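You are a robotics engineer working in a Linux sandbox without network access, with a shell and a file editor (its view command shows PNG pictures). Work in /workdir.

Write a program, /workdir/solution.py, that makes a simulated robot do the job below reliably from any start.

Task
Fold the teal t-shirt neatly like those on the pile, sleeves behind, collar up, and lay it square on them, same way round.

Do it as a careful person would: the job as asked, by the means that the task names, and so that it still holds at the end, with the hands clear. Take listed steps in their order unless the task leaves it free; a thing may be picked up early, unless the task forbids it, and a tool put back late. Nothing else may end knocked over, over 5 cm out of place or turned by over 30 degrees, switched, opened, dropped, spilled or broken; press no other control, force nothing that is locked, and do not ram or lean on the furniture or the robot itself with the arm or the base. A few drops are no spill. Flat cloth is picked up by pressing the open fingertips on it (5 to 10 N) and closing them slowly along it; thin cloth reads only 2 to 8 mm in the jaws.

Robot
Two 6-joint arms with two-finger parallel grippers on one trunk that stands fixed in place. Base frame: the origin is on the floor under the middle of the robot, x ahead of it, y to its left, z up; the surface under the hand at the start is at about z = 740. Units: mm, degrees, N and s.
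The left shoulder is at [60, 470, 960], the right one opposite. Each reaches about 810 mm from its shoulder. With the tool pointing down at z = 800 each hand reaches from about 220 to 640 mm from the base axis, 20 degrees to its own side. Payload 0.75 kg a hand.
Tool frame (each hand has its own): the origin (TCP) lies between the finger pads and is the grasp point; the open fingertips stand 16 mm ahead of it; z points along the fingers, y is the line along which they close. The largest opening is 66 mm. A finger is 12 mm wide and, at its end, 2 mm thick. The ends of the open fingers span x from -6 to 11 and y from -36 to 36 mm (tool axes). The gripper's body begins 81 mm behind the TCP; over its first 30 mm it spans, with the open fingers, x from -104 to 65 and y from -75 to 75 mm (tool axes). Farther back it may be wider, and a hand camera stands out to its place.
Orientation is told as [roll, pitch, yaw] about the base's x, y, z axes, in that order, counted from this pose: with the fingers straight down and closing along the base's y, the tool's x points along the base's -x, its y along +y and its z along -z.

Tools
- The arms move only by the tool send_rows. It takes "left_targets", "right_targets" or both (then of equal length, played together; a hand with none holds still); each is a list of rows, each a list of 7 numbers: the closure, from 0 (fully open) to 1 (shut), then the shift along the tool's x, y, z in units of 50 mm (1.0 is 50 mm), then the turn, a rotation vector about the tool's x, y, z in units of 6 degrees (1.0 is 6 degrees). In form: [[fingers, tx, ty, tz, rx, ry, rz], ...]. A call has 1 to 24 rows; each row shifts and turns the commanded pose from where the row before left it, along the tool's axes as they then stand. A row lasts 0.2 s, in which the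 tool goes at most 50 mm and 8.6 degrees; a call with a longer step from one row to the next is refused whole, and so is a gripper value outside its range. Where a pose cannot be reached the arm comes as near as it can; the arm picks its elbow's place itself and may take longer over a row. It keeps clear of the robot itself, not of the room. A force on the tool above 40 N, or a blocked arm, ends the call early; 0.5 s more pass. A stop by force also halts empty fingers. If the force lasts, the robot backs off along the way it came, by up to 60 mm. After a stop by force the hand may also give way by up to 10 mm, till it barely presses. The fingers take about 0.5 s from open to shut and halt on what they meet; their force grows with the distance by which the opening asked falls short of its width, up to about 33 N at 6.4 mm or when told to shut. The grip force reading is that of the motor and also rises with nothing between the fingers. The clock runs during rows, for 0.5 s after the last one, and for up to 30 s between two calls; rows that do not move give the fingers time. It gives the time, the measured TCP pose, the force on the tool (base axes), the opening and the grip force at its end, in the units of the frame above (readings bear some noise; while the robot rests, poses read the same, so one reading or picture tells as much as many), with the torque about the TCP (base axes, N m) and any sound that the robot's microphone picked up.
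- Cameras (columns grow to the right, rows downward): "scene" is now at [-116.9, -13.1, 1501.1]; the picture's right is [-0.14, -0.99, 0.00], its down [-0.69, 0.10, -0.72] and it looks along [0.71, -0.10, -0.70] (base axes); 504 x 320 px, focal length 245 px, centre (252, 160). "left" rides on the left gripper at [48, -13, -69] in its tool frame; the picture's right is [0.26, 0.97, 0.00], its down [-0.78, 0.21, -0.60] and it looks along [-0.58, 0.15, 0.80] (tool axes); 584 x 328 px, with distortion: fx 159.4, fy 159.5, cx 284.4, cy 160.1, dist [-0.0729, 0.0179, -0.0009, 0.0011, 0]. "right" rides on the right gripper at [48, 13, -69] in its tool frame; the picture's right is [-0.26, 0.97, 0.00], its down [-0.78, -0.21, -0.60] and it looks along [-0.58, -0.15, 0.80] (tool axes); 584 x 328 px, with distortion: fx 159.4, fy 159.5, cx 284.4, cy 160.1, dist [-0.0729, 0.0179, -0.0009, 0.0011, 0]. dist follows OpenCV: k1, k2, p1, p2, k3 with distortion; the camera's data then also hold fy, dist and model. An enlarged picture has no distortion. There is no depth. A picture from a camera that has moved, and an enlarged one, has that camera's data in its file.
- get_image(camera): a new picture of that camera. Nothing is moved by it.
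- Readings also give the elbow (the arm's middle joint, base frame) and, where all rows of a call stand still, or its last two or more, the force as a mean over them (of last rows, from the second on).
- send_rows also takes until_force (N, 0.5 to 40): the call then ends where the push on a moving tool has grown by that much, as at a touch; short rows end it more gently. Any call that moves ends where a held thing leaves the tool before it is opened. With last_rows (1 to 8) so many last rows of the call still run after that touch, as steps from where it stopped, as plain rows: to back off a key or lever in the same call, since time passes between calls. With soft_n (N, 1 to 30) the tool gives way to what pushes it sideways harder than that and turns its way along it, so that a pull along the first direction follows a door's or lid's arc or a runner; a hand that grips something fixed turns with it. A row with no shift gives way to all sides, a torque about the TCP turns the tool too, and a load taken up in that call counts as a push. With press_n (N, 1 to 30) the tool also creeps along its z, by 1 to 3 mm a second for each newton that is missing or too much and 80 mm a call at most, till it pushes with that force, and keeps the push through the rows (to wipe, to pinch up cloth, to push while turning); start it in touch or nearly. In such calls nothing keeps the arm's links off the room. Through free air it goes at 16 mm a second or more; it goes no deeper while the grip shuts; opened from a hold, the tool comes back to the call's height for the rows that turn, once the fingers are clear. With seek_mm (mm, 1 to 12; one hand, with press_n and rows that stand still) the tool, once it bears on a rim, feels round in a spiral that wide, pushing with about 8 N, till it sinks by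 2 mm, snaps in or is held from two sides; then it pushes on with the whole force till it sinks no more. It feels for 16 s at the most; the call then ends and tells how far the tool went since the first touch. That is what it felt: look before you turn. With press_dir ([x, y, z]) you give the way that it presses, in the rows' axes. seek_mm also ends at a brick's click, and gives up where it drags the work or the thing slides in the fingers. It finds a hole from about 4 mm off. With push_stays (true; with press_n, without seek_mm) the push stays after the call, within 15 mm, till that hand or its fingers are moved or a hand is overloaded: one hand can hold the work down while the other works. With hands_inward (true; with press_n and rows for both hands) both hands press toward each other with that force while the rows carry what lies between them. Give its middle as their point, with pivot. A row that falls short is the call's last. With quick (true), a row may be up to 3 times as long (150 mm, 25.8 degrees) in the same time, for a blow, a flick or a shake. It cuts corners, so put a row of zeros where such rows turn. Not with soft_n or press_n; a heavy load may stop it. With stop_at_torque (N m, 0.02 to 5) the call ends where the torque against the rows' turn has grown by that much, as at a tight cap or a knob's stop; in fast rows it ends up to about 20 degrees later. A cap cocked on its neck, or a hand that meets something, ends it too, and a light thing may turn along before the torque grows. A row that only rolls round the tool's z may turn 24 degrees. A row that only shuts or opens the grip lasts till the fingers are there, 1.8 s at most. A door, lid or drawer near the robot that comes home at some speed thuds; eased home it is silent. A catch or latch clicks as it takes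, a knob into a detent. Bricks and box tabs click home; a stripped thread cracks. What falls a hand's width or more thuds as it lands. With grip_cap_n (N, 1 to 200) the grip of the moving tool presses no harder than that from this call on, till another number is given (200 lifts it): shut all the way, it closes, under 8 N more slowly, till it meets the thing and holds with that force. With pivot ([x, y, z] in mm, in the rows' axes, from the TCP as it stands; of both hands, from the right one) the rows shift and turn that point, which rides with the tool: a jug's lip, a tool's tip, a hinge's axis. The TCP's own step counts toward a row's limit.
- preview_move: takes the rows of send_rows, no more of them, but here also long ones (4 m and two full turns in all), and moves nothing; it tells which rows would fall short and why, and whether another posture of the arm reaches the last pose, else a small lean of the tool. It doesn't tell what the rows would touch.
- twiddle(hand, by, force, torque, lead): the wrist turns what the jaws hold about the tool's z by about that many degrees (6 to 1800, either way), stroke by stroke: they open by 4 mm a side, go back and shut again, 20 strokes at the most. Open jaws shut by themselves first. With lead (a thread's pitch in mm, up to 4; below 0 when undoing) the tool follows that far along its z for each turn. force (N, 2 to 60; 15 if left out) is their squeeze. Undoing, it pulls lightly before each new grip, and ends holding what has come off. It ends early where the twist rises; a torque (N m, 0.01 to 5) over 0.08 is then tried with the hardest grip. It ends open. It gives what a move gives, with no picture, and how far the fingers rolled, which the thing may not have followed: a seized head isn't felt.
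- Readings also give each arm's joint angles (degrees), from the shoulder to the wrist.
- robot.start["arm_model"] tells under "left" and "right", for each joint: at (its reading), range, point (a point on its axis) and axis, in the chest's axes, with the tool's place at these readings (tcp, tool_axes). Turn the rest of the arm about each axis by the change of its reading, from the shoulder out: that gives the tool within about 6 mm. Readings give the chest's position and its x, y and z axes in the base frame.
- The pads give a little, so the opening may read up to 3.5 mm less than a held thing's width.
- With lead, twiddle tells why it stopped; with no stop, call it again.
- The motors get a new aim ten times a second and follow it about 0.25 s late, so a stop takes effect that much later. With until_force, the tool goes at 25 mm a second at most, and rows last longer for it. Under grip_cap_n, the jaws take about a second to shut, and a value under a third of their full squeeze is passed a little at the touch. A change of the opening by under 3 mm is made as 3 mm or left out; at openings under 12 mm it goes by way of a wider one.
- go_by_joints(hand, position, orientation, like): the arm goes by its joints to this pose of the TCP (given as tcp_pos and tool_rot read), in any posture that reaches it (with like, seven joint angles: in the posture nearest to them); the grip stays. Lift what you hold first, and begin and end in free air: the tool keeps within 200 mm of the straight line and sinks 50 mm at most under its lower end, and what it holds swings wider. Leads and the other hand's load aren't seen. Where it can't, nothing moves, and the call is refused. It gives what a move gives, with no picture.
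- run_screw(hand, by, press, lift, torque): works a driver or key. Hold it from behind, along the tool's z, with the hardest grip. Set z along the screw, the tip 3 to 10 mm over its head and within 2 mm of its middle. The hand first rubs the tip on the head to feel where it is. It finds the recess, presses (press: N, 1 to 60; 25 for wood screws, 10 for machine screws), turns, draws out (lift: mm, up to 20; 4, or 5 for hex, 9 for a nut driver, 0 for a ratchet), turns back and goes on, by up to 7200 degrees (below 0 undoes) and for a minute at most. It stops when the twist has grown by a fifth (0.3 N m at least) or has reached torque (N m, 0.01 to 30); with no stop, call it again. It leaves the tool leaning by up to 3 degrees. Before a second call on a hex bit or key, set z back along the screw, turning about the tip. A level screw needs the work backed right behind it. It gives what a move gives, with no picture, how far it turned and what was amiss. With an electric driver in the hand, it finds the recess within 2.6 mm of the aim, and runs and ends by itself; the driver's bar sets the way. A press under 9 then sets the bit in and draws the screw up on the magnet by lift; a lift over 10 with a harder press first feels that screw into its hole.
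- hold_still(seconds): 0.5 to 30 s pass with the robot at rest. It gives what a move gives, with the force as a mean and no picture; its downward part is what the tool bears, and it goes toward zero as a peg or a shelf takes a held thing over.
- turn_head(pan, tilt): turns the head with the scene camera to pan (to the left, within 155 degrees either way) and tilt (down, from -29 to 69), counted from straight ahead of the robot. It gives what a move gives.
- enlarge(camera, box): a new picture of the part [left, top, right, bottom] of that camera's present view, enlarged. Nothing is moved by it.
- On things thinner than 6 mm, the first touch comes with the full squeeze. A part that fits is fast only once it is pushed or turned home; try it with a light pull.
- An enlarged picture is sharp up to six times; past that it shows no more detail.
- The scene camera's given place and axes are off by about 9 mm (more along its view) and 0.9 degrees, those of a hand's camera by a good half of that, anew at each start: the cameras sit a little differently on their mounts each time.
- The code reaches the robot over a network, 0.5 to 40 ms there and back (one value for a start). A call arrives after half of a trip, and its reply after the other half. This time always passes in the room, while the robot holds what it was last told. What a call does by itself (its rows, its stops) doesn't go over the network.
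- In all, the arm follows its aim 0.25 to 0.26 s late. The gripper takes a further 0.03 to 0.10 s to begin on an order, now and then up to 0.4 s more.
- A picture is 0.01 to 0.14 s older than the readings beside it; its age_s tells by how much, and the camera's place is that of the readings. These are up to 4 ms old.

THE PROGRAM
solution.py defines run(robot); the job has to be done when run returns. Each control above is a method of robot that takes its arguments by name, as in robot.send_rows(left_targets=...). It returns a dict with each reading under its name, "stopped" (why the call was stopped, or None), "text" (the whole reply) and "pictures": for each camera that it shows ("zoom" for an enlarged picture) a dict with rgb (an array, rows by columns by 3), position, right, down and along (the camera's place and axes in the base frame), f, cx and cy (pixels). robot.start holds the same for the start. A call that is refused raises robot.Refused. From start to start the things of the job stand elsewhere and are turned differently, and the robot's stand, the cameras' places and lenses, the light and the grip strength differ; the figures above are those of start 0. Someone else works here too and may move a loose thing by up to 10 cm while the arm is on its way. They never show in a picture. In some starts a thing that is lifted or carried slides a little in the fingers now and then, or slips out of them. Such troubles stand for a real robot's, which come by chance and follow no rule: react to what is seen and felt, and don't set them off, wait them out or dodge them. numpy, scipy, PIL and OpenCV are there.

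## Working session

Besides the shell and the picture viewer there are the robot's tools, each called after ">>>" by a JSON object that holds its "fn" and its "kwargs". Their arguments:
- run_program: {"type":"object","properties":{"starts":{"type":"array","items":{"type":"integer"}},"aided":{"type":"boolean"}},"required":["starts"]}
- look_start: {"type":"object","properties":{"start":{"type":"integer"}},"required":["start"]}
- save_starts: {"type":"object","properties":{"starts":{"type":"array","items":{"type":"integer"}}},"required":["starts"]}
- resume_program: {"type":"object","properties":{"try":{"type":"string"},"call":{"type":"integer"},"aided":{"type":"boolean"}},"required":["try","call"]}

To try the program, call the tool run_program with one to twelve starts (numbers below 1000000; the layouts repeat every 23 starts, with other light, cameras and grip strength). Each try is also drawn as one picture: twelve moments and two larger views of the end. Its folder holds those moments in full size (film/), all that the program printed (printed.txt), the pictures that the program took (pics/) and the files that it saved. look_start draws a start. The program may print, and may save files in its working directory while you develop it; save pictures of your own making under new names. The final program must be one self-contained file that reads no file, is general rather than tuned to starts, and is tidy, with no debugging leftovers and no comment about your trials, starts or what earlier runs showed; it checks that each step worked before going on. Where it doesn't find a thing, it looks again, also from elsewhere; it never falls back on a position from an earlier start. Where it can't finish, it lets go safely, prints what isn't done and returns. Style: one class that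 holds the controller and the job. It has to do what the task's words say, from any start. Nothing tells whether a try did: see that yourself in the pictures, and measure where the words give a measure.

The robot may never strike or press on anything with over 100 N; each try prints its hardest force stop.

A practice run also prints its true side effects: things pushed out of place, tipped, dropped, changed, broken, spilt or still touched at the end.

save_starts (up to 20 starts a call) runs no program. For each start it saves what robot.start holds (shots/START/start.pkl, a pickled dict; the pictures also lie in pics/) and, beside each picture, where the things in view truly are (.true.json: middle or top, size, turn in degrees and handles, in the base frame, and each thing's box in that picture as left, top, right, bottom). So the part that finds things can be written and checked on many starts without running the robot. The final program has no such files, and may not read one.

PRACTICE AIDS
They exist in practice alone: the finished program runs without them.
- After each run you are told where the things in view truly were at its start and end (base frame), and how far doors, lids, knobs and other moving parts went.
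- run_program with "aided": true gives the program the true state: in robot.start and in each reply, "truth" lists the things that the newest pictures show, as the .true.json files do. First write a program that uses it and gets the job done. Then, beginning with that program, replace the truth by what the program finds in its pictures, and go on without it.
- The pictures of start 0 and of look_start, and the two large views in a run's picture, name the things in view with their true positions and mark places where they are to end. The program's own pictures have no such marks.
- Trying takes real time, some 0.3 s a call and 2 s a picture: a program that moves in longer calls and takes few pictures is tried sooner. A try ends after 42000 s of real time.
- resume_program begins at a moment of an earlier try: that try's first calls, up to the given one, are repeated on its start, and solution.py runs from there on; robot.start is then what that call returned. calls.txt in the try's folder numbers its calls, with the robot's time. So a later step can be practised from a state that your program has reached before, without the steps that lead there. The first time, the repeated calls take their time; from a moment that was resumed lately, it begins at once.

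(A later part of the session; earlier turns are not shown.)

>>> {"fn": "run_program", "kwargs": {"starts": [0], "aided": true}}

```text
start 0: the program ran to its end; ended at 7 s after 9 calls; force stops 0; side effects: none; picture: runs/003_start0/film.png
truly, at the start (base frame, mm): teal crew t-shirt middle [446.0, 159.0, 768.0], its own corners (two of the hem, then the upper outer ends) [[381.0, 168.0, 742.0], [421.0, 85.0, 742.0], [455.0, 63.0, 741.0], [391.0, 234.0, 741.0]], the middle of its top edge [547.0, 152.0, 742.0], 21% lying open; folded red crew t-shirt middle [342.0, -359.0, 771.0], turned -90.0 degrees; folded blue crew t-shirt middle [353.0, -367.0, 750.0], turned -92.0 degrees
truly, at the end (base frame, mm): teal crew t-shirt middle [446.0, 159.0, 768.0], its own corners (two of the hem, then the upper outer ends) [[381.0, 168.0, 742.0], [421.0, 85.0, 742.0], [455.0, 63.0, 741.0], [391.0, 234.0, 741.0]], the middle of its top edge [547.0, 152.0, 742.0], 21% lying open; folded red crew t-shirt middle [342.0, -359.0, 771.0], turned -90.0 degrees; folded blue crew t-shirt middle [353.0, -367.0, 750.0], turned -92.0 degrees
 -519.5, 1043.7]
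right_tool_rot: [1.4, 0.6, 0.0]
right_contact_force: [-0.8, 1.2, -1.5]
right_mean force: [-1.08, 0.65, -0.93]
right_ft_torque: [0.0, 0.02, 0.01]
right_grip_width: 65.9
right_gripper_force: 0.0
right_joint angles: [-11.4, -16.0, 0.0, 110.0, 1.2, 86.8, -11.6]
right_elbow: [34.9, -465.0, 1265.1]
chest position: [0.0, -0.0, 959.9]
chest axes: [[1.0, 0.0, 0.0], [0.0, 1.0, 0.0], [0.0, 0.0, 1.0]]
head pan, tilt: [0.1, 49.9] 5.832502841949463
taken 6.335064888000488
3.56 times; it has an f, cx and cy of its own 6.847345590591431 {'position': array([-1.2180e+02,  1.0000e-01,  1.4924e+03]), 'right': array([ 0.001, -1.   ,  0.   ]), 'down': array([-0.7654, -0.0008, -0.6436]), 'along': array([ 6.436e-01,  6.000e-04, -7.654e-01]), 'f': 872.1, 'cx': 404.9, 'cy': 131.6, 'age_s': 0.125, 'rgb': (320, 504, 3)}
3.56 times; it has an f, cx and cy of its own 7.207157611846924 {'position': array([-1.2180e+02,  1.0000e-01,  1.4924e+03]), 'right': array([ 0.001, -1.   ,  0.   ]), 'down': array([-0.7654, -0.0008, -0.6436]), 'along': array([ 6.436e-01,  6.000e-04, -7.654e-01]), 'f': 872.1, 'cx': -114.2, 'cy': 49.8, 'age_s': 0.112, 'rgb': (320, 504, 3)}
3.56 times; it has an f, cx and cy of its own 7.5661187171936035 {'position': array([-1.2180e+02,  1.0000e-01,  1.4924e+03]), 'right': array([ 0.001, -1.   ,  0.   ]), 'down': array([-0.7654, -0.0008, -0.6436]), 'along': array([ 6.436e-01,  6.000e-04, -7.654e-01]), 'f': 872.1, 'cx': -114.2, 'cy': 46.2, 'age_s': 0.099, 'rgb': (320, 504, 3)}
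1.68 times; it has an f, cx and cy of its own 8.108704328536987 {'position': array([-1.2180e+02,  1.0000e-01,  1.4924e+03]), 'right': array([ 0.001, -1.   ,  0.   ]), 'down': array([-0.7654, -0.0008, -0.6436]), 'along': array([ 6.436e-01,  6.000e-04, -7.654e-01]), 'f': 412.1, 'cx': 255.4, 'cy': 176.8, 'age_s': 0.109, 'rgb': (320, 504, 3)}
[{"name": "teal crew t-shirt", "centre": [446.0, 159.0, 768.0], "corners": [[436.0, 258.0, 778.0], [345.0, 223.0, 753.0], [446.0, 47.0, 751.0], [568.0, 127.0, 747.0]], "top_z": 813.0, "own_corners": [[381.0, 168.0, 742.0], [421.0, 85.0, 742.0], [455.0, 63.0, 741.0], [391.0, 234.0, 741.0]], "lies_open": 0.21, "neck": [547.0, 152.0, 742.0]}, {"name": "folded red crew t-shirt", "centre": [342.0, -359.0, 771.0], "size": [189.0, 229.0, 21.0], "yaw": -90.0, "tilt": 0, "foot_top_z": [761.0, 782.0]}, {"name": "folded blue crew t-shirt", "centre": [353.0, -367.0, 750.0], "size": [189.0, 229.0, 21.0], "yaw": -92.0, "tilt": 0, "foot_top_z": [738.0, 762.0]}]
```

```bash
cd /workdir; ls -R runs/003_start0; cat runs/003_start0/calls.txt | cut -c1-300; cat runs/003_start0/printed.txt | cut -c1-400 | head -90
```

```text
runs/003_start0:
calls.txt
film
film.png
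pics
printed.txt
solution.py

runs/003_start0/film:
00_0s.png
01_0s.png
02_6s.png
03_6s.png
04_6s.png
05_6s.png
06_7s.png
07_7s.png
08_7s.png
09_7s.png
10_7s.png
11_7s.png

runs/003_start0/pics:
000_left.json
000_left.png
000_right.json
000_right.png
000_scene.json
000_scene.png
006_scene.json
006_scene.png
007_zoom.json
007_zoom.png
008_zoom.json
008_zoom.png
009_zoom.json
009_zoom.png
010_zoom.json
010_zoom.png
1 1.1 s turn_head
2 1.1 s preview_move
3 5.8 s send_rows
4 7.3 s hold_still
5 7.3 s get_image
6 7.3 s enlarge
7 7.3 s enlarge
8 7.3 s enlarge
9 7.3 s enlarge
[{"name": "teal crew t-shirt", "centre": [446.0, 159.0, 768.0], "corners": [[436.0, 258.0, 778.0], [345.0, 223.0, 753.0], [446.0, 47.0, 751.0], [568.0, 127.0, 747.0]], "top_z": 813.0, "own_corners": [[381.0, 168.0, 742.0], [421.0, 85.0, 742.0], [455.0, 63.0, 741.0], [391.0, 234.0, 741.0]], "lies_open": 0.21, "neck": [547.0, 152.0, 742.0]}, {"name": "folded red crew t-shirt", "centre": [342.0, -359
time_s: 1.1
left_tcp_pos: [337.8, 344.3, 992.2]
left_tool_rot: [0.3, 0.9, -0.1]
left_contact_force: [-0.2, -0.4, -0.7]
left_ft_torque: [0.0, 0.01, 0.03]
left_grip_width: 65.9
left_gripper_force: 0.1
left_joint angles: [24.3, -7.9, 0.0, 112.1, 0.1, 76.8, 24.2]
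left_elbow: [76.1, 463.1, 1265.0]
right_tcp_pos: [348.7, -39.7, 968.2]
right_tool_rot: [-1.1, 0.8, 0.4]
right_contact_force: [-1.1, -2.2, 0.1]
right_ft_torque: [-0.04, -0.02, -0.02]
right_grip_width: 65.9
right_gripper_force: 0.1
right_joint angles: [56.1, 35.6, 0.0, 54.7, 0.1, 91.1, 55.6]
right_elbow: [184.1, -285.0, 1169.0]
chest position: [0.0, -0.0, 959.9]
chest axes: [[1.0, 0.0, 0.0], [0.0, 1.0, 0.0], [0.0, 0.0, 1.0]]
head pan, tilt: [0.1, 49.9] dict_keys(['stopped', 'text', 'time_s', 'left_tcp_pos', 'left_tool_rot', 'left_contact_force', 'left_ft_torque', 'left_grip_width', 'left_gripper_force', 'left_joint angles', 'left_elbow', 'right_tcp_pos', 'right_tool_rot', 'right_contact_force', 'right_ft_torque', 'right_grip_width', 'right_gripper_force', 'right_joint angles', 'right_elbow', 'chest position', 'chest a
every row is in reach
time_s: 5.8
left_tcp_pos: [328.1, 518.5, 1045.0]
left_tool_rot: [-0.5, 1.0, 0.0]
left_contact_force: [-0.6, 0.2, -1.5]
left_ft_torque: [0.02, 0.0, 0.02]
left_grip_width: 65.9
left_gripper_force: 0.0
left_joint angles: [-10.5, -15.6, 0.0, 109.4, 0.3, 87.2, -10.5]
left_elbow: [37.2, 466.0, 1264.8]
right_tcp_pos: [326.3, -519.3, 1043.4]
right_tool_rot: [1.3, 0.7, 0.0]
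right_contact_force: [-0.7, 0.5, -1.2]
right_ft_torque: [-0.05, 0.01, 0.01]
right_grip_width: 65.9
right_gripper_force: 0.1
right_joint angles: [-11.4, -16.0, 0.0, 110.1, 1.2, 86.8, -11.5]
right_elbow: [34.9, -465.0, 1265.1]
left joints allow a turn about the tool's z of: [160.0, -180.0]
right joints allow a turn about the tool's z of: [180.0, -160.0]
chest position: [0.0, -0.0, 959.9]
chest axes: [[1.0, 0.0, 0.0], [0.0, 1.0, 0.0], [0.0, 0.0, 1.0]]
head pan, tilt: [0.1, 49.9] dict_keys(['stopped', 'text', 'time_s', 'left_tcp_pos', 'left_tool_rot', 'left_contact_force', 'left_ft_torque', 'left_grip_width', 'left_gripper_force', 'left_joint angles', 'left_elbow', 'right_tcp_pos', 'right_tool_rot', 'right_contact_force', 'right_ft_torque', 'right_grip_width', 'right_gripper_force', 'right_joint angles', 'right_elbow', "left joints allow a turn 
time_s: 7.3
left_tcp_pos: [328.5, 518.8, 1045.2]
left_tool_rot: [-0.6, 0.8, 0.1]
left_contact_force: [-0.3, 0.2, -0.7]
left_mean force: [0.31, -0.37, -0.72]
left_ft_torque: [0.04, 0.05, 0.03]
left_grip_width: 65.9
left_gripper_force: 0.1
left_joint angles: [-10.6, -15.6, 0.0, 109.4, 0.5, 87.1, -10.6]
left_elbow: [37.2, 466.0, 1264.8]
right_tcp_pos: [326.5, -519.5, 1043.7]
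right_tool_rot: [1.4, 0.6, 0.0]
right_contact_force: [-0.8, 1.2, -1.5]
right_mean force: [-1.08, 0.65, -0.93]
right_ft_torque: [0.0, 0.02, 0.01]
right_grip_width: 65.9
right_gripper_force: 0.0
right_joint angles: [-11.4, -16.0, 0.0, 110.0, 1.2, 86.8, -11.6]
right_elbow: [34.9, -465.0, 1265.1]
chest position: [0.0, -0.0, 959.9]
chest axes: [[1.0, 0.0, 0.0], [0.0, 1.0, 0.0], [0.0, 0.0, 1.0]]
head pan, tilt: [0.1, 49.9] 5.832502841949463
taken 6.335064888000488
3.56 times; it has an f, cx and cy of its own 6.847345590591431 {'position': array([-1.2180e+02,  1.0000e-01,  1.4924e+03]), 'right': array([ 0.001, -1.   ,  0.   ]), 'down': array([-0.7654, -0.0008, -0.6436]), 'along': array([ 6.436e-01,  6.000e-04, -7.654e-01]), 'f': 872.1, 'cx': 404.9, 'cy': 131.6, 'age_s': 0.125, 'rgb': (320, 504, 3)}
3.56 times; it has an f, cx and cy of its own 7.207157611846924 {'position': array([-1.2180e+02,  1.0000e-01,  1.4924e+03]), 'right': array([ 0.001, -1.   ,  0.   ]), 'down': array([-0.7654, -0.0008, -0.6436]), 'along': array([ 6.436e-01,  6.000e-04, -7.654e-01]), 'f': 872.1, 'cx': -114.2, 'cy': 49.8, 'age_s': 0.112, 'rgb': (320, 504, 3)}
3.56 times; it has an f, cx and cy of its own 7.5661187171936035 {'position': array([-1.2180e+02,  1.0000e-01,  1.4924e+03]), 'right': array([ 0.001, -1.   ,  0.   ]), 'down': array([-0.7654, -0.0008, -0.6436]), 'along': array([ 6.436e-01,  6.000e-04, -7.654e-01]), 'f': 872.1, 'cx': -114.2, 'cy': 46.2, 'age_s': 0.099, 'rgb': (320, 504, 3)}
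1.68 times; it has an f, cx and cy of its own 8.108704328536987 {'position': array([-1.2180e+02,  1.0000e-01,  1.4924e+03]), 'right': array([ 0.001, -1.   ,  0.   ]), 'down': array([-0.7654, -0.0008, -0.6436]), 'along': array([ 6.436e-01,  6.000e-04, -7.654e-01]), 'f': 412.1, 'cx': 255.4, 'cy': 176.8, 'age_s': 0.109, 'rgb': (320, 504, 3)}
[{"name": "teal crew t-shirt", "centre": [446.0, 159.0, 768.0], "corners": [[436.0, 258.0, 778.0], [345.0, 223.0, 753.0], [446.0, 47.0, 751.0], [568.0, 127.0, 747.0]], "top_z": 813.0, "own_corners": [[381.0, 168.0, 742.0], [421.0, 85.0, 742.0], [455.0, 63.0, 741.0], [391.0, 234.0, 741.0]], "lies_open": 0.21, "neck": [547.0, 152.0, 742.0]}, {"name": "folded red crew t-shirt", "centre": [342.0, -359
```

View /workdir/runs/003_start0/film.png

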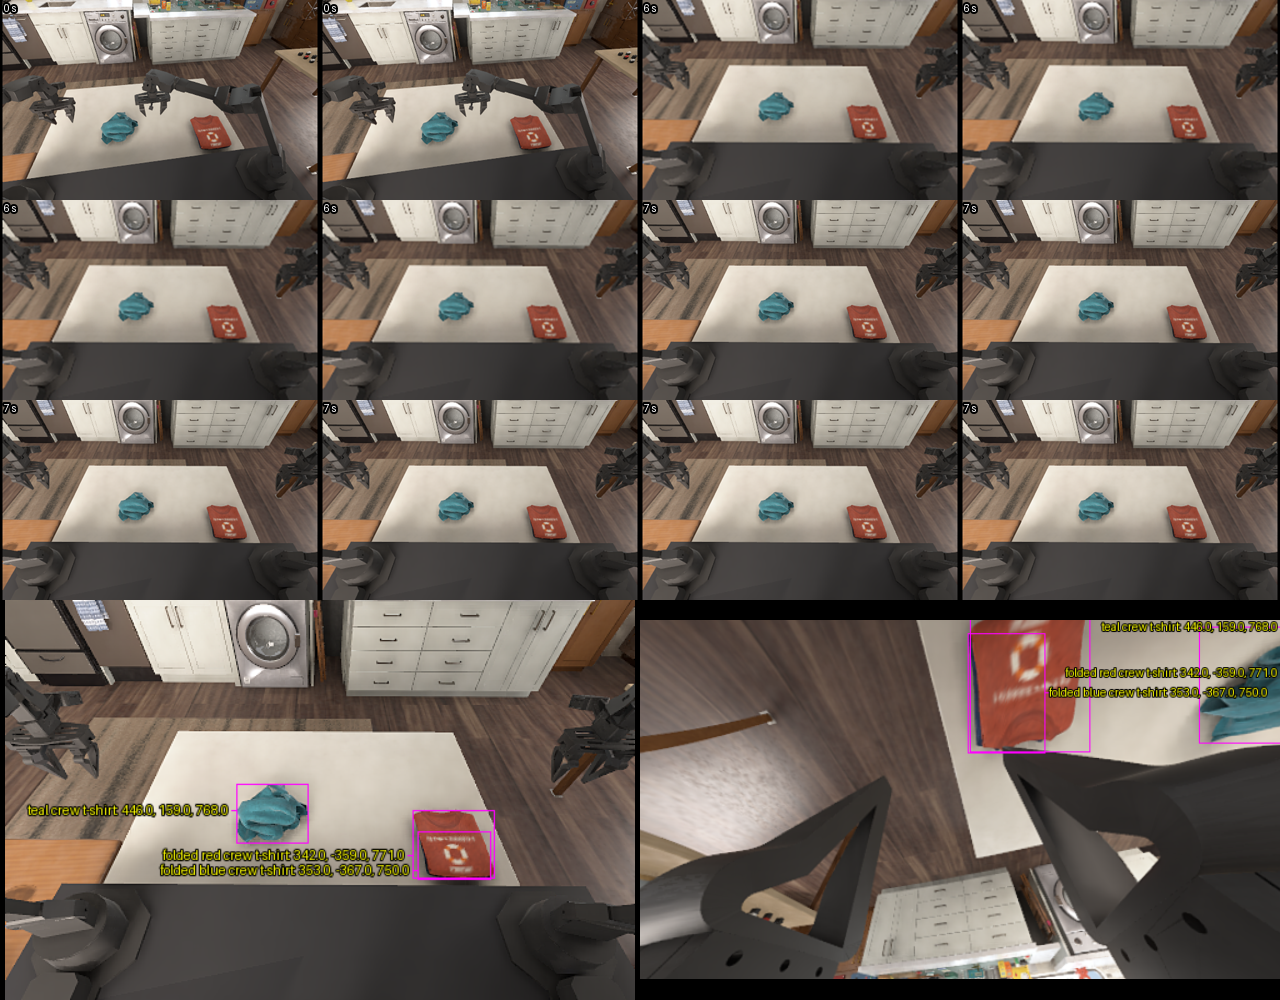

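```bash
cd /workdir; python3 -c "
import cv2,numpy as np
d='runs/003_start0/pics/'
a=[cv2.resize(cv2.imread(d+n),None,fx=1.8,fy=1.8,interpolation=cv2.INTER_CUBIC) for n in ('007_zoom.png','008_zoom.png','010_zoom.png','006_scene.png')]
cv2.imwrite('pics/a.png',np.vstack([np.hstack(a[:2]),np.hstack(a[2:])]))
"
```

```text
(no output)
```

View /workdir/pics/a.png

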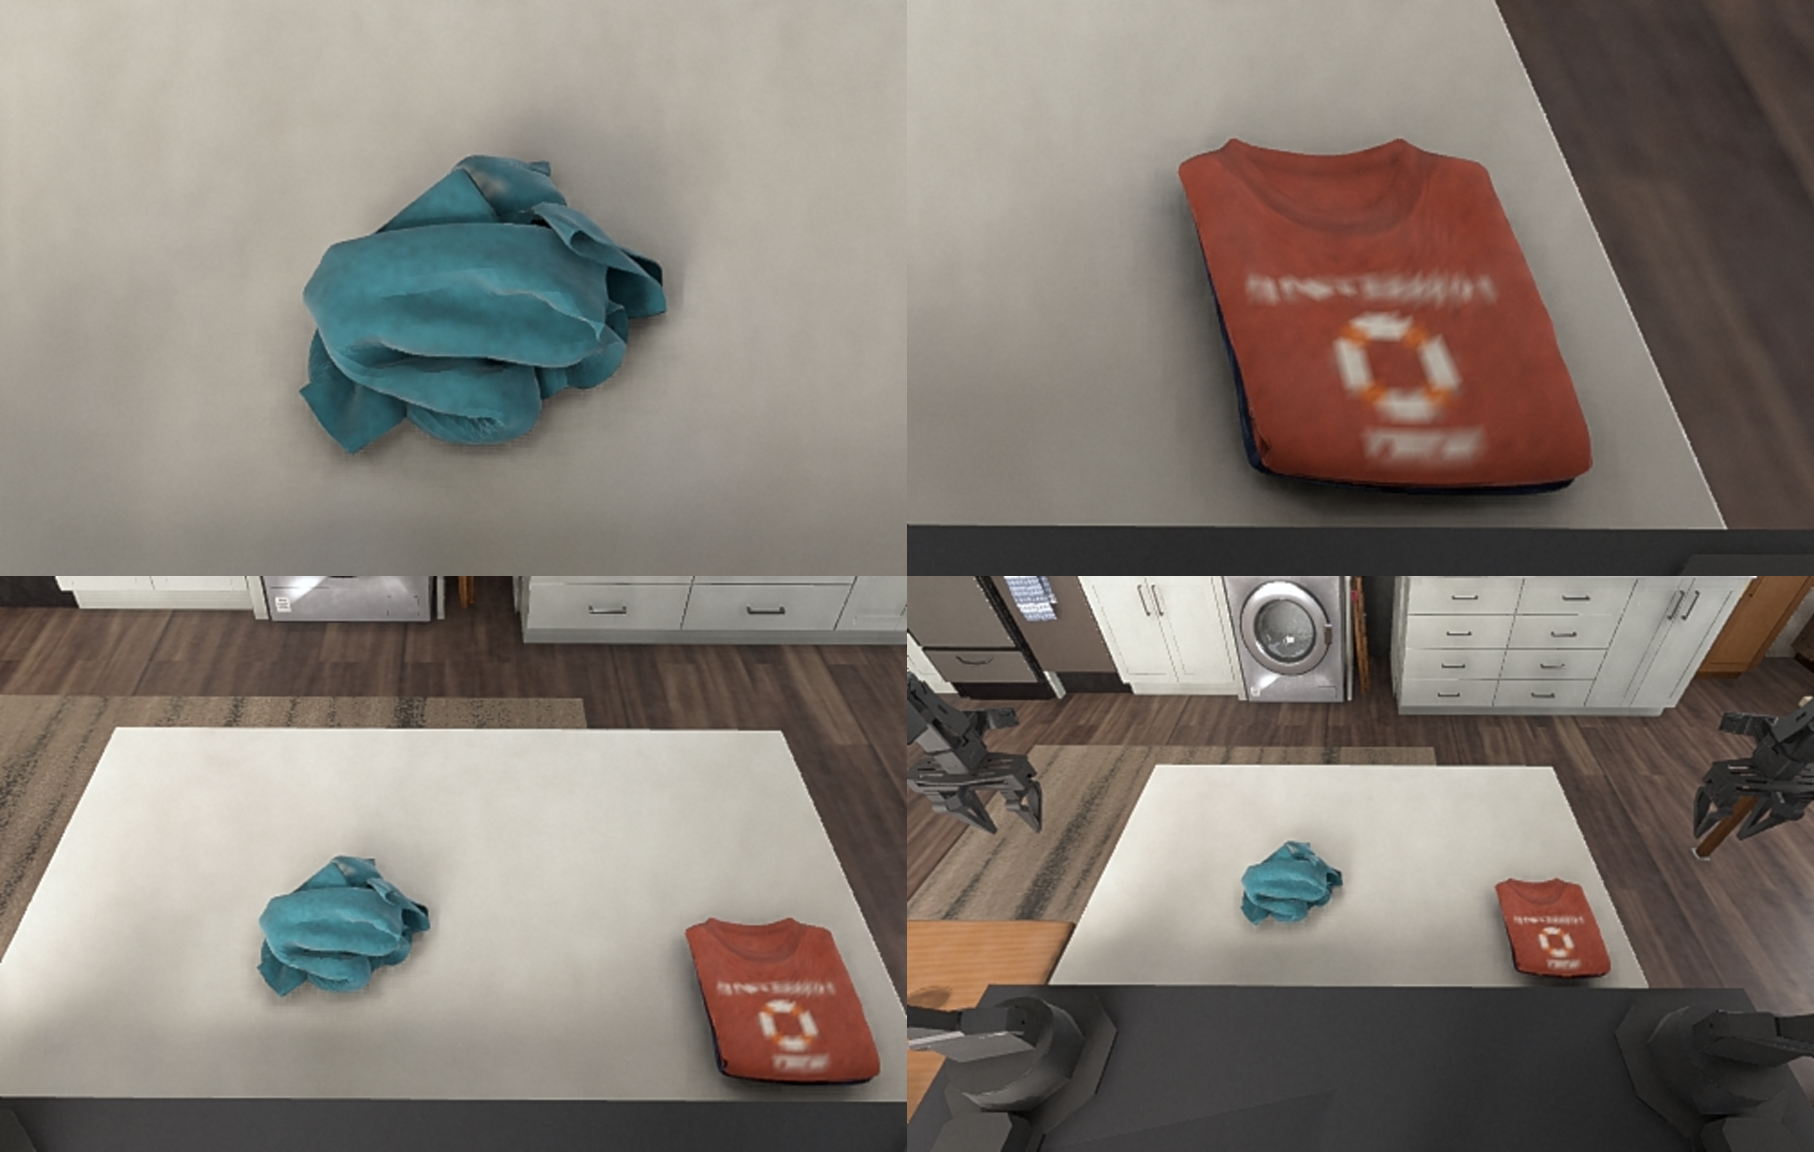

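```bash
cd /workdir; mkdir -p dev; cat > dev/vis.py <<'EOF'
import numpy as np, cv2, json, pickle
def load(path):
    p=json.load(open(path[:-4]+'.json'))
    for k in ('position','right','down','along'): p[k]=np.array(p[k],float)
    p['rgb']=cv2.imread(path)[:,:,::-1].copy()
    return p
def proj(p,P):
    d=np.asarray(P,float)-p['position'];z=d@p['along']
    x=(d@p['right'])/z;y=(d@p['down'])/z
    if 'dist' in p and p['dist'] is not None:
        k1,k2,p1,p2,k3=p['dist'];r2=x*x+y*y;s=1+k1*r2+k2*r2*r2+k3*r2**3
        x,y=x*s+2*p1*x*y+p2*(r2+2*x*x),y*s+p1*(r2+2*y*y)+2*p2*x*y
    return np.stack([p['cx']+p['f']*x,p['cy']+p.get('fy',p['f'])*y],-1)
def top(p,z=740,x=(100,1000),y=(-700,700),s=2.):
    X,Y=np.meshgrid(np.arange(x[1],x[0],-s),np.arange(y[1],y[0],-s),indexing='ij')
    uv=proj(p,np.stack([X,Y,np.full_like(X,z)],-1)).astype(np.float32)
    return cv2.remap(p['rgb'],uv[...,0]-.5,uv[...,1]-.5,cv2.INTER_LINEAR)
EOF
python3 -c "
import sys;sys.path.insert(0,'dev')
from vis import *
ims=[]
for s in range(20):
    p=load(f'shots/{s}/pics/000_scene.png')
    im=top(p,s=3.)[:,:,::-1].copy()
    for x in range(100,1001,100): cv2.line(im,(0,int((1000-x)/3)),(999,int((1000-x)/3)),(0,255,0) if x==500 else (128,128,128),1)
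    for y in range(-700,701,100): cv2.line(im,(int((700-y)/3),0),(int((700-y)/3),999),(0,255,0) if y==0 else (128,128,128),1)
    cv2.putText(im,str(s),(5,20),0,.7,(0,0,255),2)
    ims.append(im)
cv2.imwrite('pics/a.png',np.vstack([np.hstack(ims[i:i+4]) for i in range(0,20,4)]))
"
```

```text
(no output)
```

View /workdir/pics/a.png

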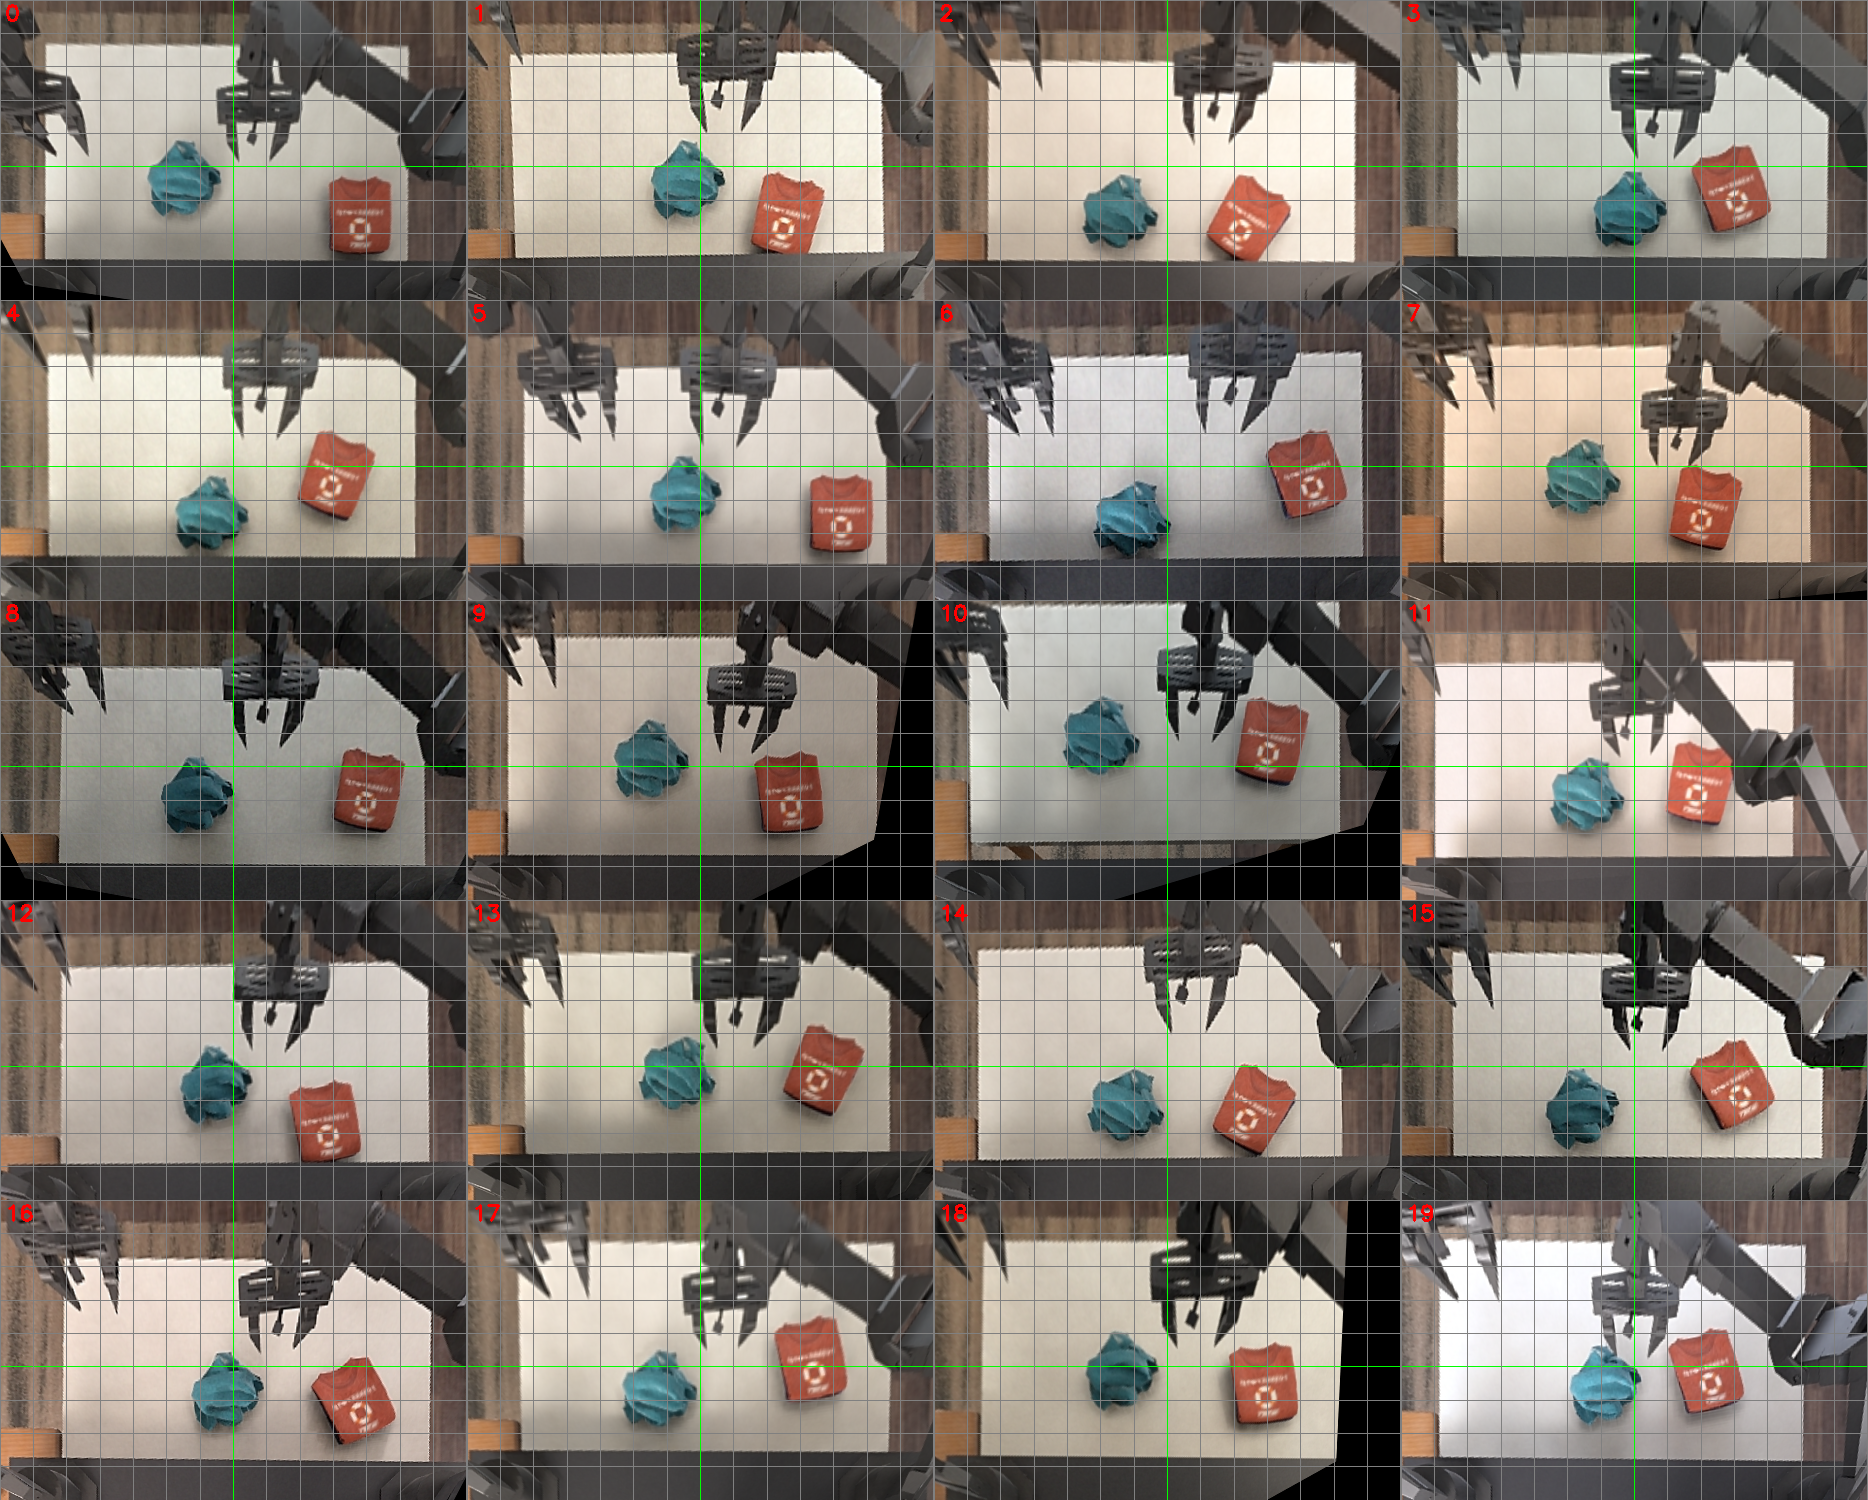

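```bash
cd /workdir; cat > dev/lib.py <<'EOF'
import time, json
import cv2
import numpy as np
from scipy.spatial.transform import Rotation as Rot

HANDS = ('left', 'right')
DOWN = np.diag([-1., 1., -1.])
SHOULDER = {'left': np.array([60., 470., 960.]), 'right': np.array([60., -470., 960.])}
TABLE = 740.


def rpy(a):
    return Rot.from_euler('xyz', a, degrees=True).as_matrix() @ DOWN


def turn(axis, deg):
    axis = np.asarray(axis, float)
    return Rot.from_rotvec(axis / np.linalg.norm(axis) * np.radians(deg)).as_matrix()


def tool(yaw=0., lean=0., toward=None):
    """fingers down, turned by yaw, then leaned so that they point toward the given azimuth"""
    toward = yaw if toward is None else toward
    t = np.radians(toward)
    return turn([np.sin(t), -np.cos(t), 0], lean) @ turn([0, 0, 1], yaw) @ DOWN


def azim(h, p):
    return np.degrees(np.arctan2(p[1] - SHOULDER[h][1], p[0] - SHOULDER[h][0]))


class Bot:
    def __init__(self, robot):
        self.robot = robot
        self.r = robot.start
        self.cmd = {h: self.pose(h) for h in HANDS}
        self.grip = {h: 0. if self.r[h + '_grip_width'] > 40 else 1. for h in HANDS}
        self.t0 = time.time()
        self.n = 0

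    def pose(self, h):
        return np.array(self.r[h + '_tcp_pos'], float), rpy(self.r[h + '_tool_rot'])

    def say(self, tag=''):
        r = self.r
        s = f"[{tag}] t={r['time_s']} real={time.time()-self.t0:.0f} stop={r['stopped']}"
        for h in HANDS:
            s += f"\n    {h[0]} p={r[h+'_tcp_pos']} cmd={np.round(self.cmd[h][0],1).tolist()} rot={r[h+'_tool_rot']} F={r[h+'_contact_force']} w={r[h+'_grip_width']} gf={r[h+'_gripper_force']}"
        print(s)

    def truth(self, r=None):
        r = r or self.robot.get_image(camera='scene')
        for t in r.get('truth', []):
            if 'teal' in t['name']:
                print('   truth', {k: v for k, v in t.items() if k not in ('name', 'corners')})
                return t

    def play(self, paths, **kw):
        """paths: hand -> list of (p, R, grip), one a row"""
        n = max(len(v) for v in paths.values())
        for a in range(0, n, 24):
            args = {}
            for h, path in paths.items():
                p, R = self.cmd[h]
                rows = []
                for i in range(a, min(n, a + 24)):
                    q, S, g = path[min(i, len(path) - 1)]
                    rows.append([float(g), *map(float, R.T @ (q - p) / 50), *map(float, np.degrees(Rot.from_matrix(R.T @ S).as_rotvec()) / 6)])
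                    p, R = np.array(q, float), S
                    self.grip[h] = g
                self.cmd[h] = (p, R)
                args[h + '_targets'] = rows
            self.r = self.robot.send_rows(**args, **kw)
            if self.r['stopped']:
                print('STOPPED', self.r['stopped'])
                for h in paths:
                    self.cmd[h] = self.pose(h)
                return False
        return True

    def plan(self, legs, step=40., deg=8.):
        """legs: list of {hand: (p, R[, grip])}"""
        hands = [h for h in HANDS if any(h in l for l in legs)]
        cur = {h: (*self.cmd[h], self.grip[h]) for h in hands}
        paths = {h: [] for h in hands}
        for leg in legs:
            goal = {}
            n = leg.get('n', 1)
            for h in hands:
                g = list(leg.get(h, ())) + [None] * 3
                goal[h] = tuple(c if v is None else v for v, c in zip(g, cur[h]))
                p, R, _ = goal[h]
                n = max(n, int(np.ceil(np.linalg.norm(np.subtract(p, cur[h][0])) / leg.get('step', step))),
                        int(np.ceil(np.degrees(Rot.from_matrix(cur[h][1].T @ R).magnitude()) / deg)))
            for h in hands:
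                (p, R, g), (q, S, e) = cur[h], goal[h]
                rv = Rot.from_matrix(R.T @ S).as_rotvec()
                for i in range(1, n + 1):
                    t = i / n
                    paths[h].append((np.add(p, np.subtract(q, p) * t), R @ Rot.from_rotvec(rv * t).as_matrix(), g + (e - g) * t))
            cur = goal
        return paths

    def go(self, *legs, step=40., deg=8., **kw):
        return self.play(self.plan(legs, step, deg), **kw)

    def shot(self, cam='scene'):
        return self.robot.get_image(camera=cam)

    def zoom(self, box):
        return self.robot.enlarge(camera='scene', box=box)
EOF
cat > dev/e1.py <<'EOF'
def run(robot):
    b=Bot(robot)
    b.r=robot.turn_head(pan=5,tilt=45)
    c=np.array(robot.start['truth'][0]['centre'])
    a=azim('left',c)
    b.go({'left':([c[0],c[1],900],tool(a)),'right':([330,-400,1050],tool(0))}); b.say('above')
    for i in range(2):
        b.go({'left':()}); b.say('zero')
    b.shot('left')
    b.go({'left':([c[0],c[1],770],None)}); b.say('down')
    b.go({'left':(None,None,1.),'n':5}); b.say('shut')
    b.shot('left'); b.truth()
    b.go({'left':([c[0],c[1],1050],None)}); b.say('up')
    b.truth()
    b.go({'left':([480,130,1400],tool(a,90))}); b.say('up2')
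    b.r=robot.turn_head(pan=5,tilt=32)
    b.truth()
    b.zoom([100,20,400,300])
    b.r=robot.hold_still(seconds=2);b.say('hold')
    b.truth()
    b.shot('left')
EOF
cat dev/lib.py dev/e1.py > solution.py
```

```text
(no output)
```

>>> {"fn": "run_program", "kwargs": {"starts": [0], "aided": true}}

```text
start 0: the program ran to its end; ended at 18 s after 18 calls; force stops 0; side effects: crew tee is still touched; picture: runs/004_start0/film.png
truly, at the start (base frame, mm): teal crew t-shirt middle [446.0, 159.0, 768.0], its own corners (two of the hem, then the upper outer ends) [[381.0, 168.0, 742.0], [421.0, 85.0, 742.0], [455.0, 63.0, 741.0], [391.0, 234.0, 741.0]], the middle of its top edge [547.0, 152.0, 742.0], 21% lying open; folded red crew t-shirt middle [342.0, -359.0, 771.0], turned -90.0 degrees; folded blue crew t-shirt middle [353.0, -367.0, 750.0], turned -92.0 degrees
truly, at the end (base frame, mm): teal crew t-shirt middle [507.0, 111.0, 1381.0], its own corners (two of the hem, then the upper outer ends) [[544.0, 83.0, 1338.0], [487.0, 44.0, 1406.0], [480.0, 31.0, 1435.0], [546.0, 122.0, 1250.0]], the middle of its top edge [572.0, 103.0, 1368.0], 11% lying open; folded red crew t-shirt middle [342.0, -359.0, 771.0], turned -90.0 degrees; folded blue crew t-shirt middle [353.0, -367.0, 750.0], turned -92.0 degrees
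f=0.1
    r p=[330.3, -399.6, 1048.0] cmd=[330.0, -400.0, 1050.0] rot=[0.9, 0.3, 0.1] F=[2.9, 0.7, 1.1] w=65.9 gf=0.1
[down] t=6.5 real=11 stop=None
    l p=[451.3, 158.6, 777.0] cmd=[446.0, 159.0, 770.0] rot=[0.1, -0.5, -38.5] F=[0.2, -0.8, 3.6] w=65.9 gf=0.2
    r p=[330.2, -399.7, 1047.9] cmd=[330.0, -400.0, 1050.0] rot=[0.9, 0.3, 0.1] F=[0.9, 0.8, 0.0] w=65.9 gf=0.0
STOPPED stopped in row 3 (left hand): the held thing left the tool; the commanded pose is now the measured one
[shut] t=9.2 real=53 stop=stopped in row 3 (left hand): the held thing left the tool; the commanded pose is now the measured one
    l p=[449.4, 157.6, 775.4] cmd=[449.4, 157.6, 775.4] rot=[0.2, -0.5, -38.7] F=[-0.1, -0.4, 3.2] w=25.6 gf=4.1
    r p=[330.0, -399.8, 1047.8] cmd=[330.0, -400.0, 1050.0] rot=[0.9, 0.3, 0.1] F=[0.6, 0.9, 1.3] w=65.9 gf=0.1
   truth {'centre': [445.0, 158.0, 759.0], 'top_z': 804.0, 'own_corners': [[382.0, 171.0, 742.0], [420.0, 86.0, 742.0], [455.0, 64.0, 741.0], [391.0, 235.0, 741.0]], 'lies_open': 0.2, 'neck': [549.0, 150.0, 742.0]}
[up] t=11.2 real=81 stop=None
    l p=[445.4, 160.2, 1044.1] cmd=[446.0, 159.0, 1050.0] rot=[0.2, 0.0, -38.6] F=[-2.4, 1.5, -1.8] w=13.0 gf=32.8
    r p=[330.0, -399.9, 1047.7] cmd=[330.0, -400.0, 1050.0] rot=[0.9, 0.3, 0.1] F=[1.6, 0.7, 0.3] w=65.9 gf=0.1
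   truth {'centre': [443.0, 157.0, 997.0], 'top_z': 1070.0, 'own_corners': [[412.0, 190.0, 951.0], [430.0, 105.0, 968.0], [469.0, 52.0, 982.0], [392.0, 194.0, 885.0]], 'lies_open': 0.15, 'neck': [529.0, 136.0, 927.0]}
[up2] t=14.1 real=127 stop=None
    l p=[477.7, 132.8, 1393.5] cmd=[480.0, 130.0, 1400.0] rot=[-15.3, -88.9, -23.5] F=[-2.8, 1.2, -2.4] w=12.6 gf=32.6
    r p=[329.9, -399.9, 1047.7] cmd=[330.0, -400.0, 1050.0] rot=[1.0, 0.3, 0.1] F=[0.8, 0.3, -0.2] w=65.9 gf=0.1
   truth {'centre': [507.0, 111.0, 1381.0], 'top_z': 1453.0, 'own_corners': [[544.0, 83.0, 1338.0], [487.0, 44.0, 1405.0], [480.0, 31.0, 1435.0], [547.0, 123.0, 1250.0]], 'lies_open': 0.12, 'neck': [572.0, 103.0, 1368.0]}
[hold] t=17.8 real=195 stop=None
    l p=[477.5, 132.9, 1395.8] cmd=[480.0, 130.0, 1400.0] rot=[-15.5, -89.4, -23.3] F=[-1.2, 1.1, -1.3] w=12.6 gf=33.1
    r p=[329.6, -400.1, 1047.4] cmd=[330.0, -400.0, 1050.0] rot=[1.0, 0.3, 0.1] F=[0.9, 0.4, 0.5] w=65.9 gf=0.1
   truth {'centre': [507.0, 111.0, 1381.0], 'top_z': 1453.0, 'own_corners': [[544.0, 83.0, 1338.0], [487.0, 44.0, 1406.0], [480.0, 31.0, 1435.0], [546.0, 122.0, 1250.0]], 'lies_open': 0.11, 'neck': [572.0, 103.0, 1368.0]}
```

View /workdir/runs/004_start0/film.png

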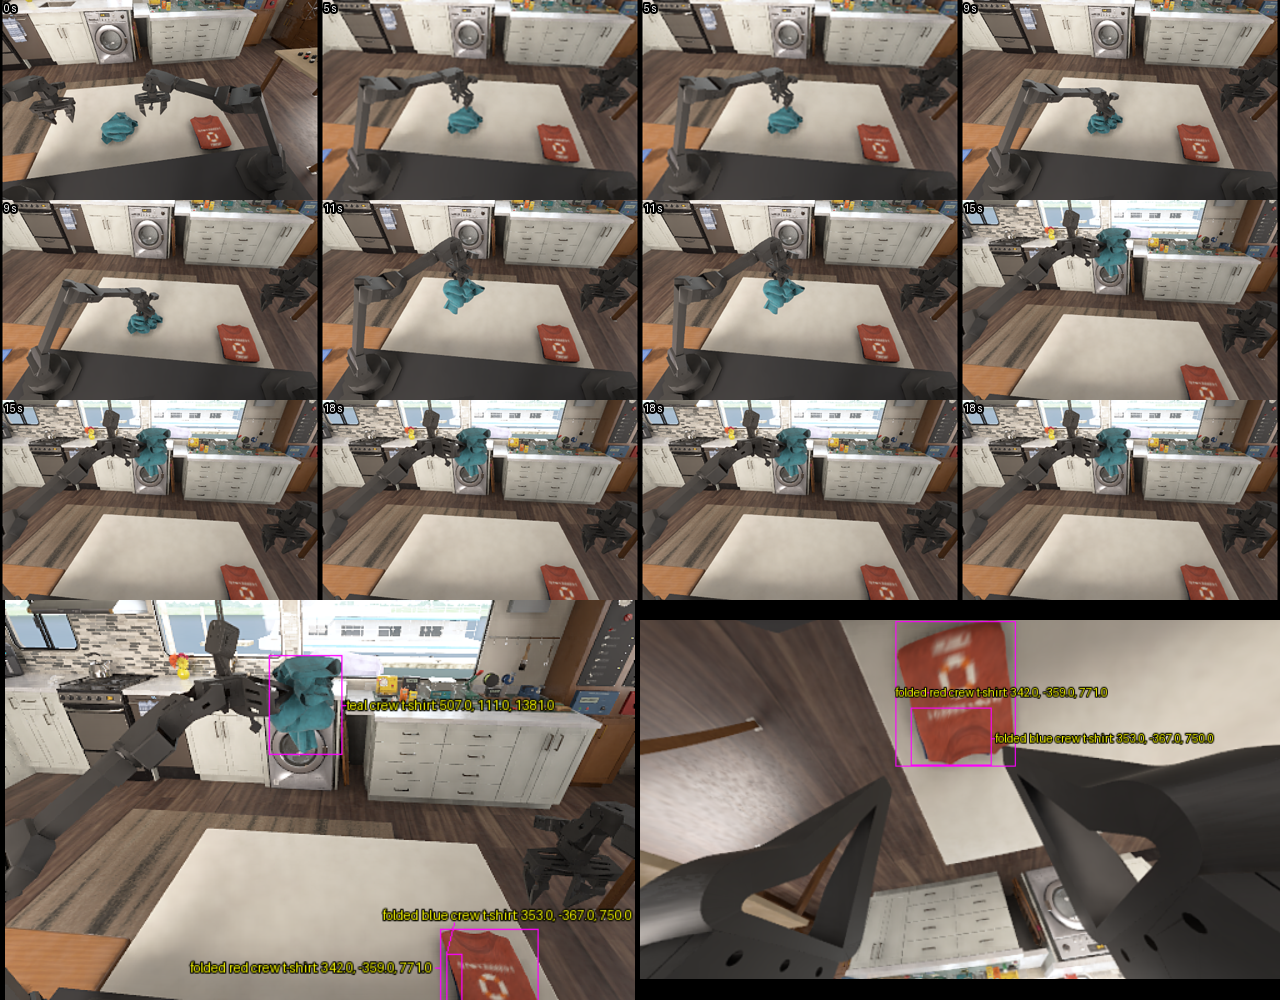

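```bash
cd /workdir; head -20 runs/004_start0/printed.txt; ls runs/004_start0/pics
```

```text
[above] t=3.7 real=3 stop=None
    l p=[445.7, 163.2, 899.2] cmd=[446.0, 159.0, 900.0] rot=[0.1, 0.4, -38.4] F=[-3.3, 3.1, -0.7] w=65.9 gf=0.0
    r p=[330.9, -399.3, 1048.0] cmd=[330.0, -400.0, 1050.0] rot=[0.8, 0.3, -0.2] F=[2.8, 0.4, 1.0] w=65.9 gf=0.1
[zero] t=4.4 real=3 stop=None
    l p=[446.0, 162.9, 899.1] cmd=[446.0, 159.0, 900.0] rot=[0.1, 0.4, -38.4] F=[-2.9, 3.2, -0.6] w=65.9 gf=0.1
    r p=[330.4, -399.6, 1048.1] cmd=[330.0, -400.0, 1050.0] rot=[0.9, 0.3, 0.1] F=[2.5, 1.0, 1.7] w=65.9 gf=0.0
[zero] t=5.1 real=4 stop=None
    l p=[446.0, 162.9, 899.2] cmd=[446.0, 159.0, 900.0] rot=[0.1, 0.3, -38.4] F=[-3.3, 2.1, -0.1] w=65.9 gf=0.1
    r p=[330.3, -399.6, 1048.0] cmd=[330.0, -400.0, 1050.0] rot=[0.9, 0.3, 0.1] F=[2.9, 0.7, 1.1] w=65.9 gf=0.1
[down] t=6.5 real=11 stop=None
    l p=[451.3, 158.6, 777.0] cmd=[446.0, 159.0, 770.0] rot=[0.1, -0.5, -38.5] F=[0.2, -0.8, 3.6] w=65.9 gf=0.2
    r p=[330.2, -399.7, 1047.9] cmd=[330.0, -400.0, 1050.0] rot=[0.9, 0.3, 0.1] F=[0.9, 0.8, 0.0] w=65.9 gf=0.0
STOPPED stopped in row 3 (left hand): the held thing left the tool; the commanded pose is now the measured one
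[shut] t=9.2 real=53 stop=stopped in row 3 (left hand): the held thing left the tool; the commanded pose is now the measured one
    l p=[449.4, 157.6, 775.4] cmd=[449.4, 157.6, 775.4] rot=[0.2, -0.5, -38.7] F=[-0.1, -0.4, 3.2] w=25.6 gf=4.1
    r p=[330.0, -399.8, 1047.8] cmd=[330.0, -400.0, 1050.0] rot=[0.9, 0.3, 0.1] F=[0.6, 0.9, 1.3] w=65.9 gf=0.1
   truth {'centre': [445.0, 158.0, 759.0], 'top_z': 804.0, 'own_corners': [[382.0, 171.0, 742.0], [420.0, 86.0, 742.0], [455.0, 64.0, 741.0], [391.0, 235.0, 741.0]], 'lies_open': 0.2, 'neck': [549.0, 150.0, 742.0]}
[up] t=11.2 real=81 stop=None
    l p=[445.4, 160.2, 1044.1] cmd=[446.0, 159.0, 1050.0] rot=[0.2, 0.0, -38.6] F=[-2.4, 1.5, -1.8] w=13.0 gf=32.8
    r p=[330.0, -399.9, 1047.7] cmd=[330.0, -400.0, 1050.0] rot=[0.9, 0.3, 0.1] F=[1.6, 0.7, 0.3] w=65.9 gf=0.1
000_left.json
000_left.png
000_right.json
000_right.png
000_scene.json
000_scene.png
006_left.json
006_left.png
009_left.json
009_left.png
010_scene.json
010_scene.png
012_scene.json
012_scene.png
015_scene.json
015_scene.png
016_zoom.json
016_zoom.png
018_scene.json
018_scene.png
019_left.json
019_left.png
```

```bash
cd /workdir; which gcc g++ cc clang; python3 -c "import numba" ; python3 -c "import torch"; python3 -c "import matplotlib"; python3 -c "import sklearn"; python3 -c "import mujoco"
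cat > dev/mont.py <<'EOF'
import sys,cv2,numpy as np,glob
def mont(files,out='/workdir/pics/a.png',cols=3,w=600,label=True):
    ims=[]
    for f in files:
        im=cv2.imread(f) if isinstance(f,str) else f
        h=int(im.shape[0]*w/im.shape[1]);im=cv2.resize(im,(w,h),interpolation=cv2.INTER_CUBIC if w>im.shape[1] else cv2.INTER_AREA)
        if label and isinstance(f,str):
            t=f.replace('/workdir/','').replace('runs/','').replace('pics/','').replace('.png','')
            cv2.putText(im,t,(4,14),0,.45,(0,0,0),3);cv2.putText(im,t,(4,14),0,.45,(0,255,255),1)
        ims.append(im)
    H=max(i.shape[0] for i in ims)
    ims=[np.pad(i,((0,H-i.shape[0]),(0,0),(0,0))) for i in ims]
    while len(ims)%cols: ims.append(np.zeros_like(ims[0]))
    cv2.imwrite(out,np.vstack([np.hstack(ims[i:i+cols]) for i in range(0,len(ims),cols)]))
if __name__=='__main__':
    mont(sys.argv[3:],cols=int(sys.argv[1]),w=int(sys.argv[2]))
EOF
python3 dev/mont.py 2 750 runs/004_start0/pics/{006_left,009_left,016_zoom,019_left}.png
```

```text
which: no gcc in (/usr/local/sbin:/usr/local/bin:/usr/sbin:/usr/bin:/sbin:/bin)
which: no g++ in (/usr/local/sbin:/usr/local/bin:/usr/sbin:/usr/bin:/sbin:/bin)
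which: no cc in (/usr/local/sbin:/usr/local/bin:/usr/sbin:/usr/bin:/sbin:/bin)
which: no clang in (/usr/local/sbin:/usr/local/bin:/usr/sbin:/usr/bin:/sbin:/bin)
Traceback (most recent call last):
  File "<string>", line 1, in <module>
    import numba
ModuleNotFoundError: No module named 'numba'
Traceback (most recent call last):
  File "<string>", line 1, in <module>
    import torch
ModuleNotFoundError: No module named 'torch'
Traceback (most recent call last):
  File "<string>", line 1, in <module>
    import matplotlib
ModuleNotFoundError: No module named 'matplotlib'
Traceback (most recent call last):
  File "<string>", line 1, in <module>
    import sklearn
ModuleNotFoundError: No module named 'sklearn'
```

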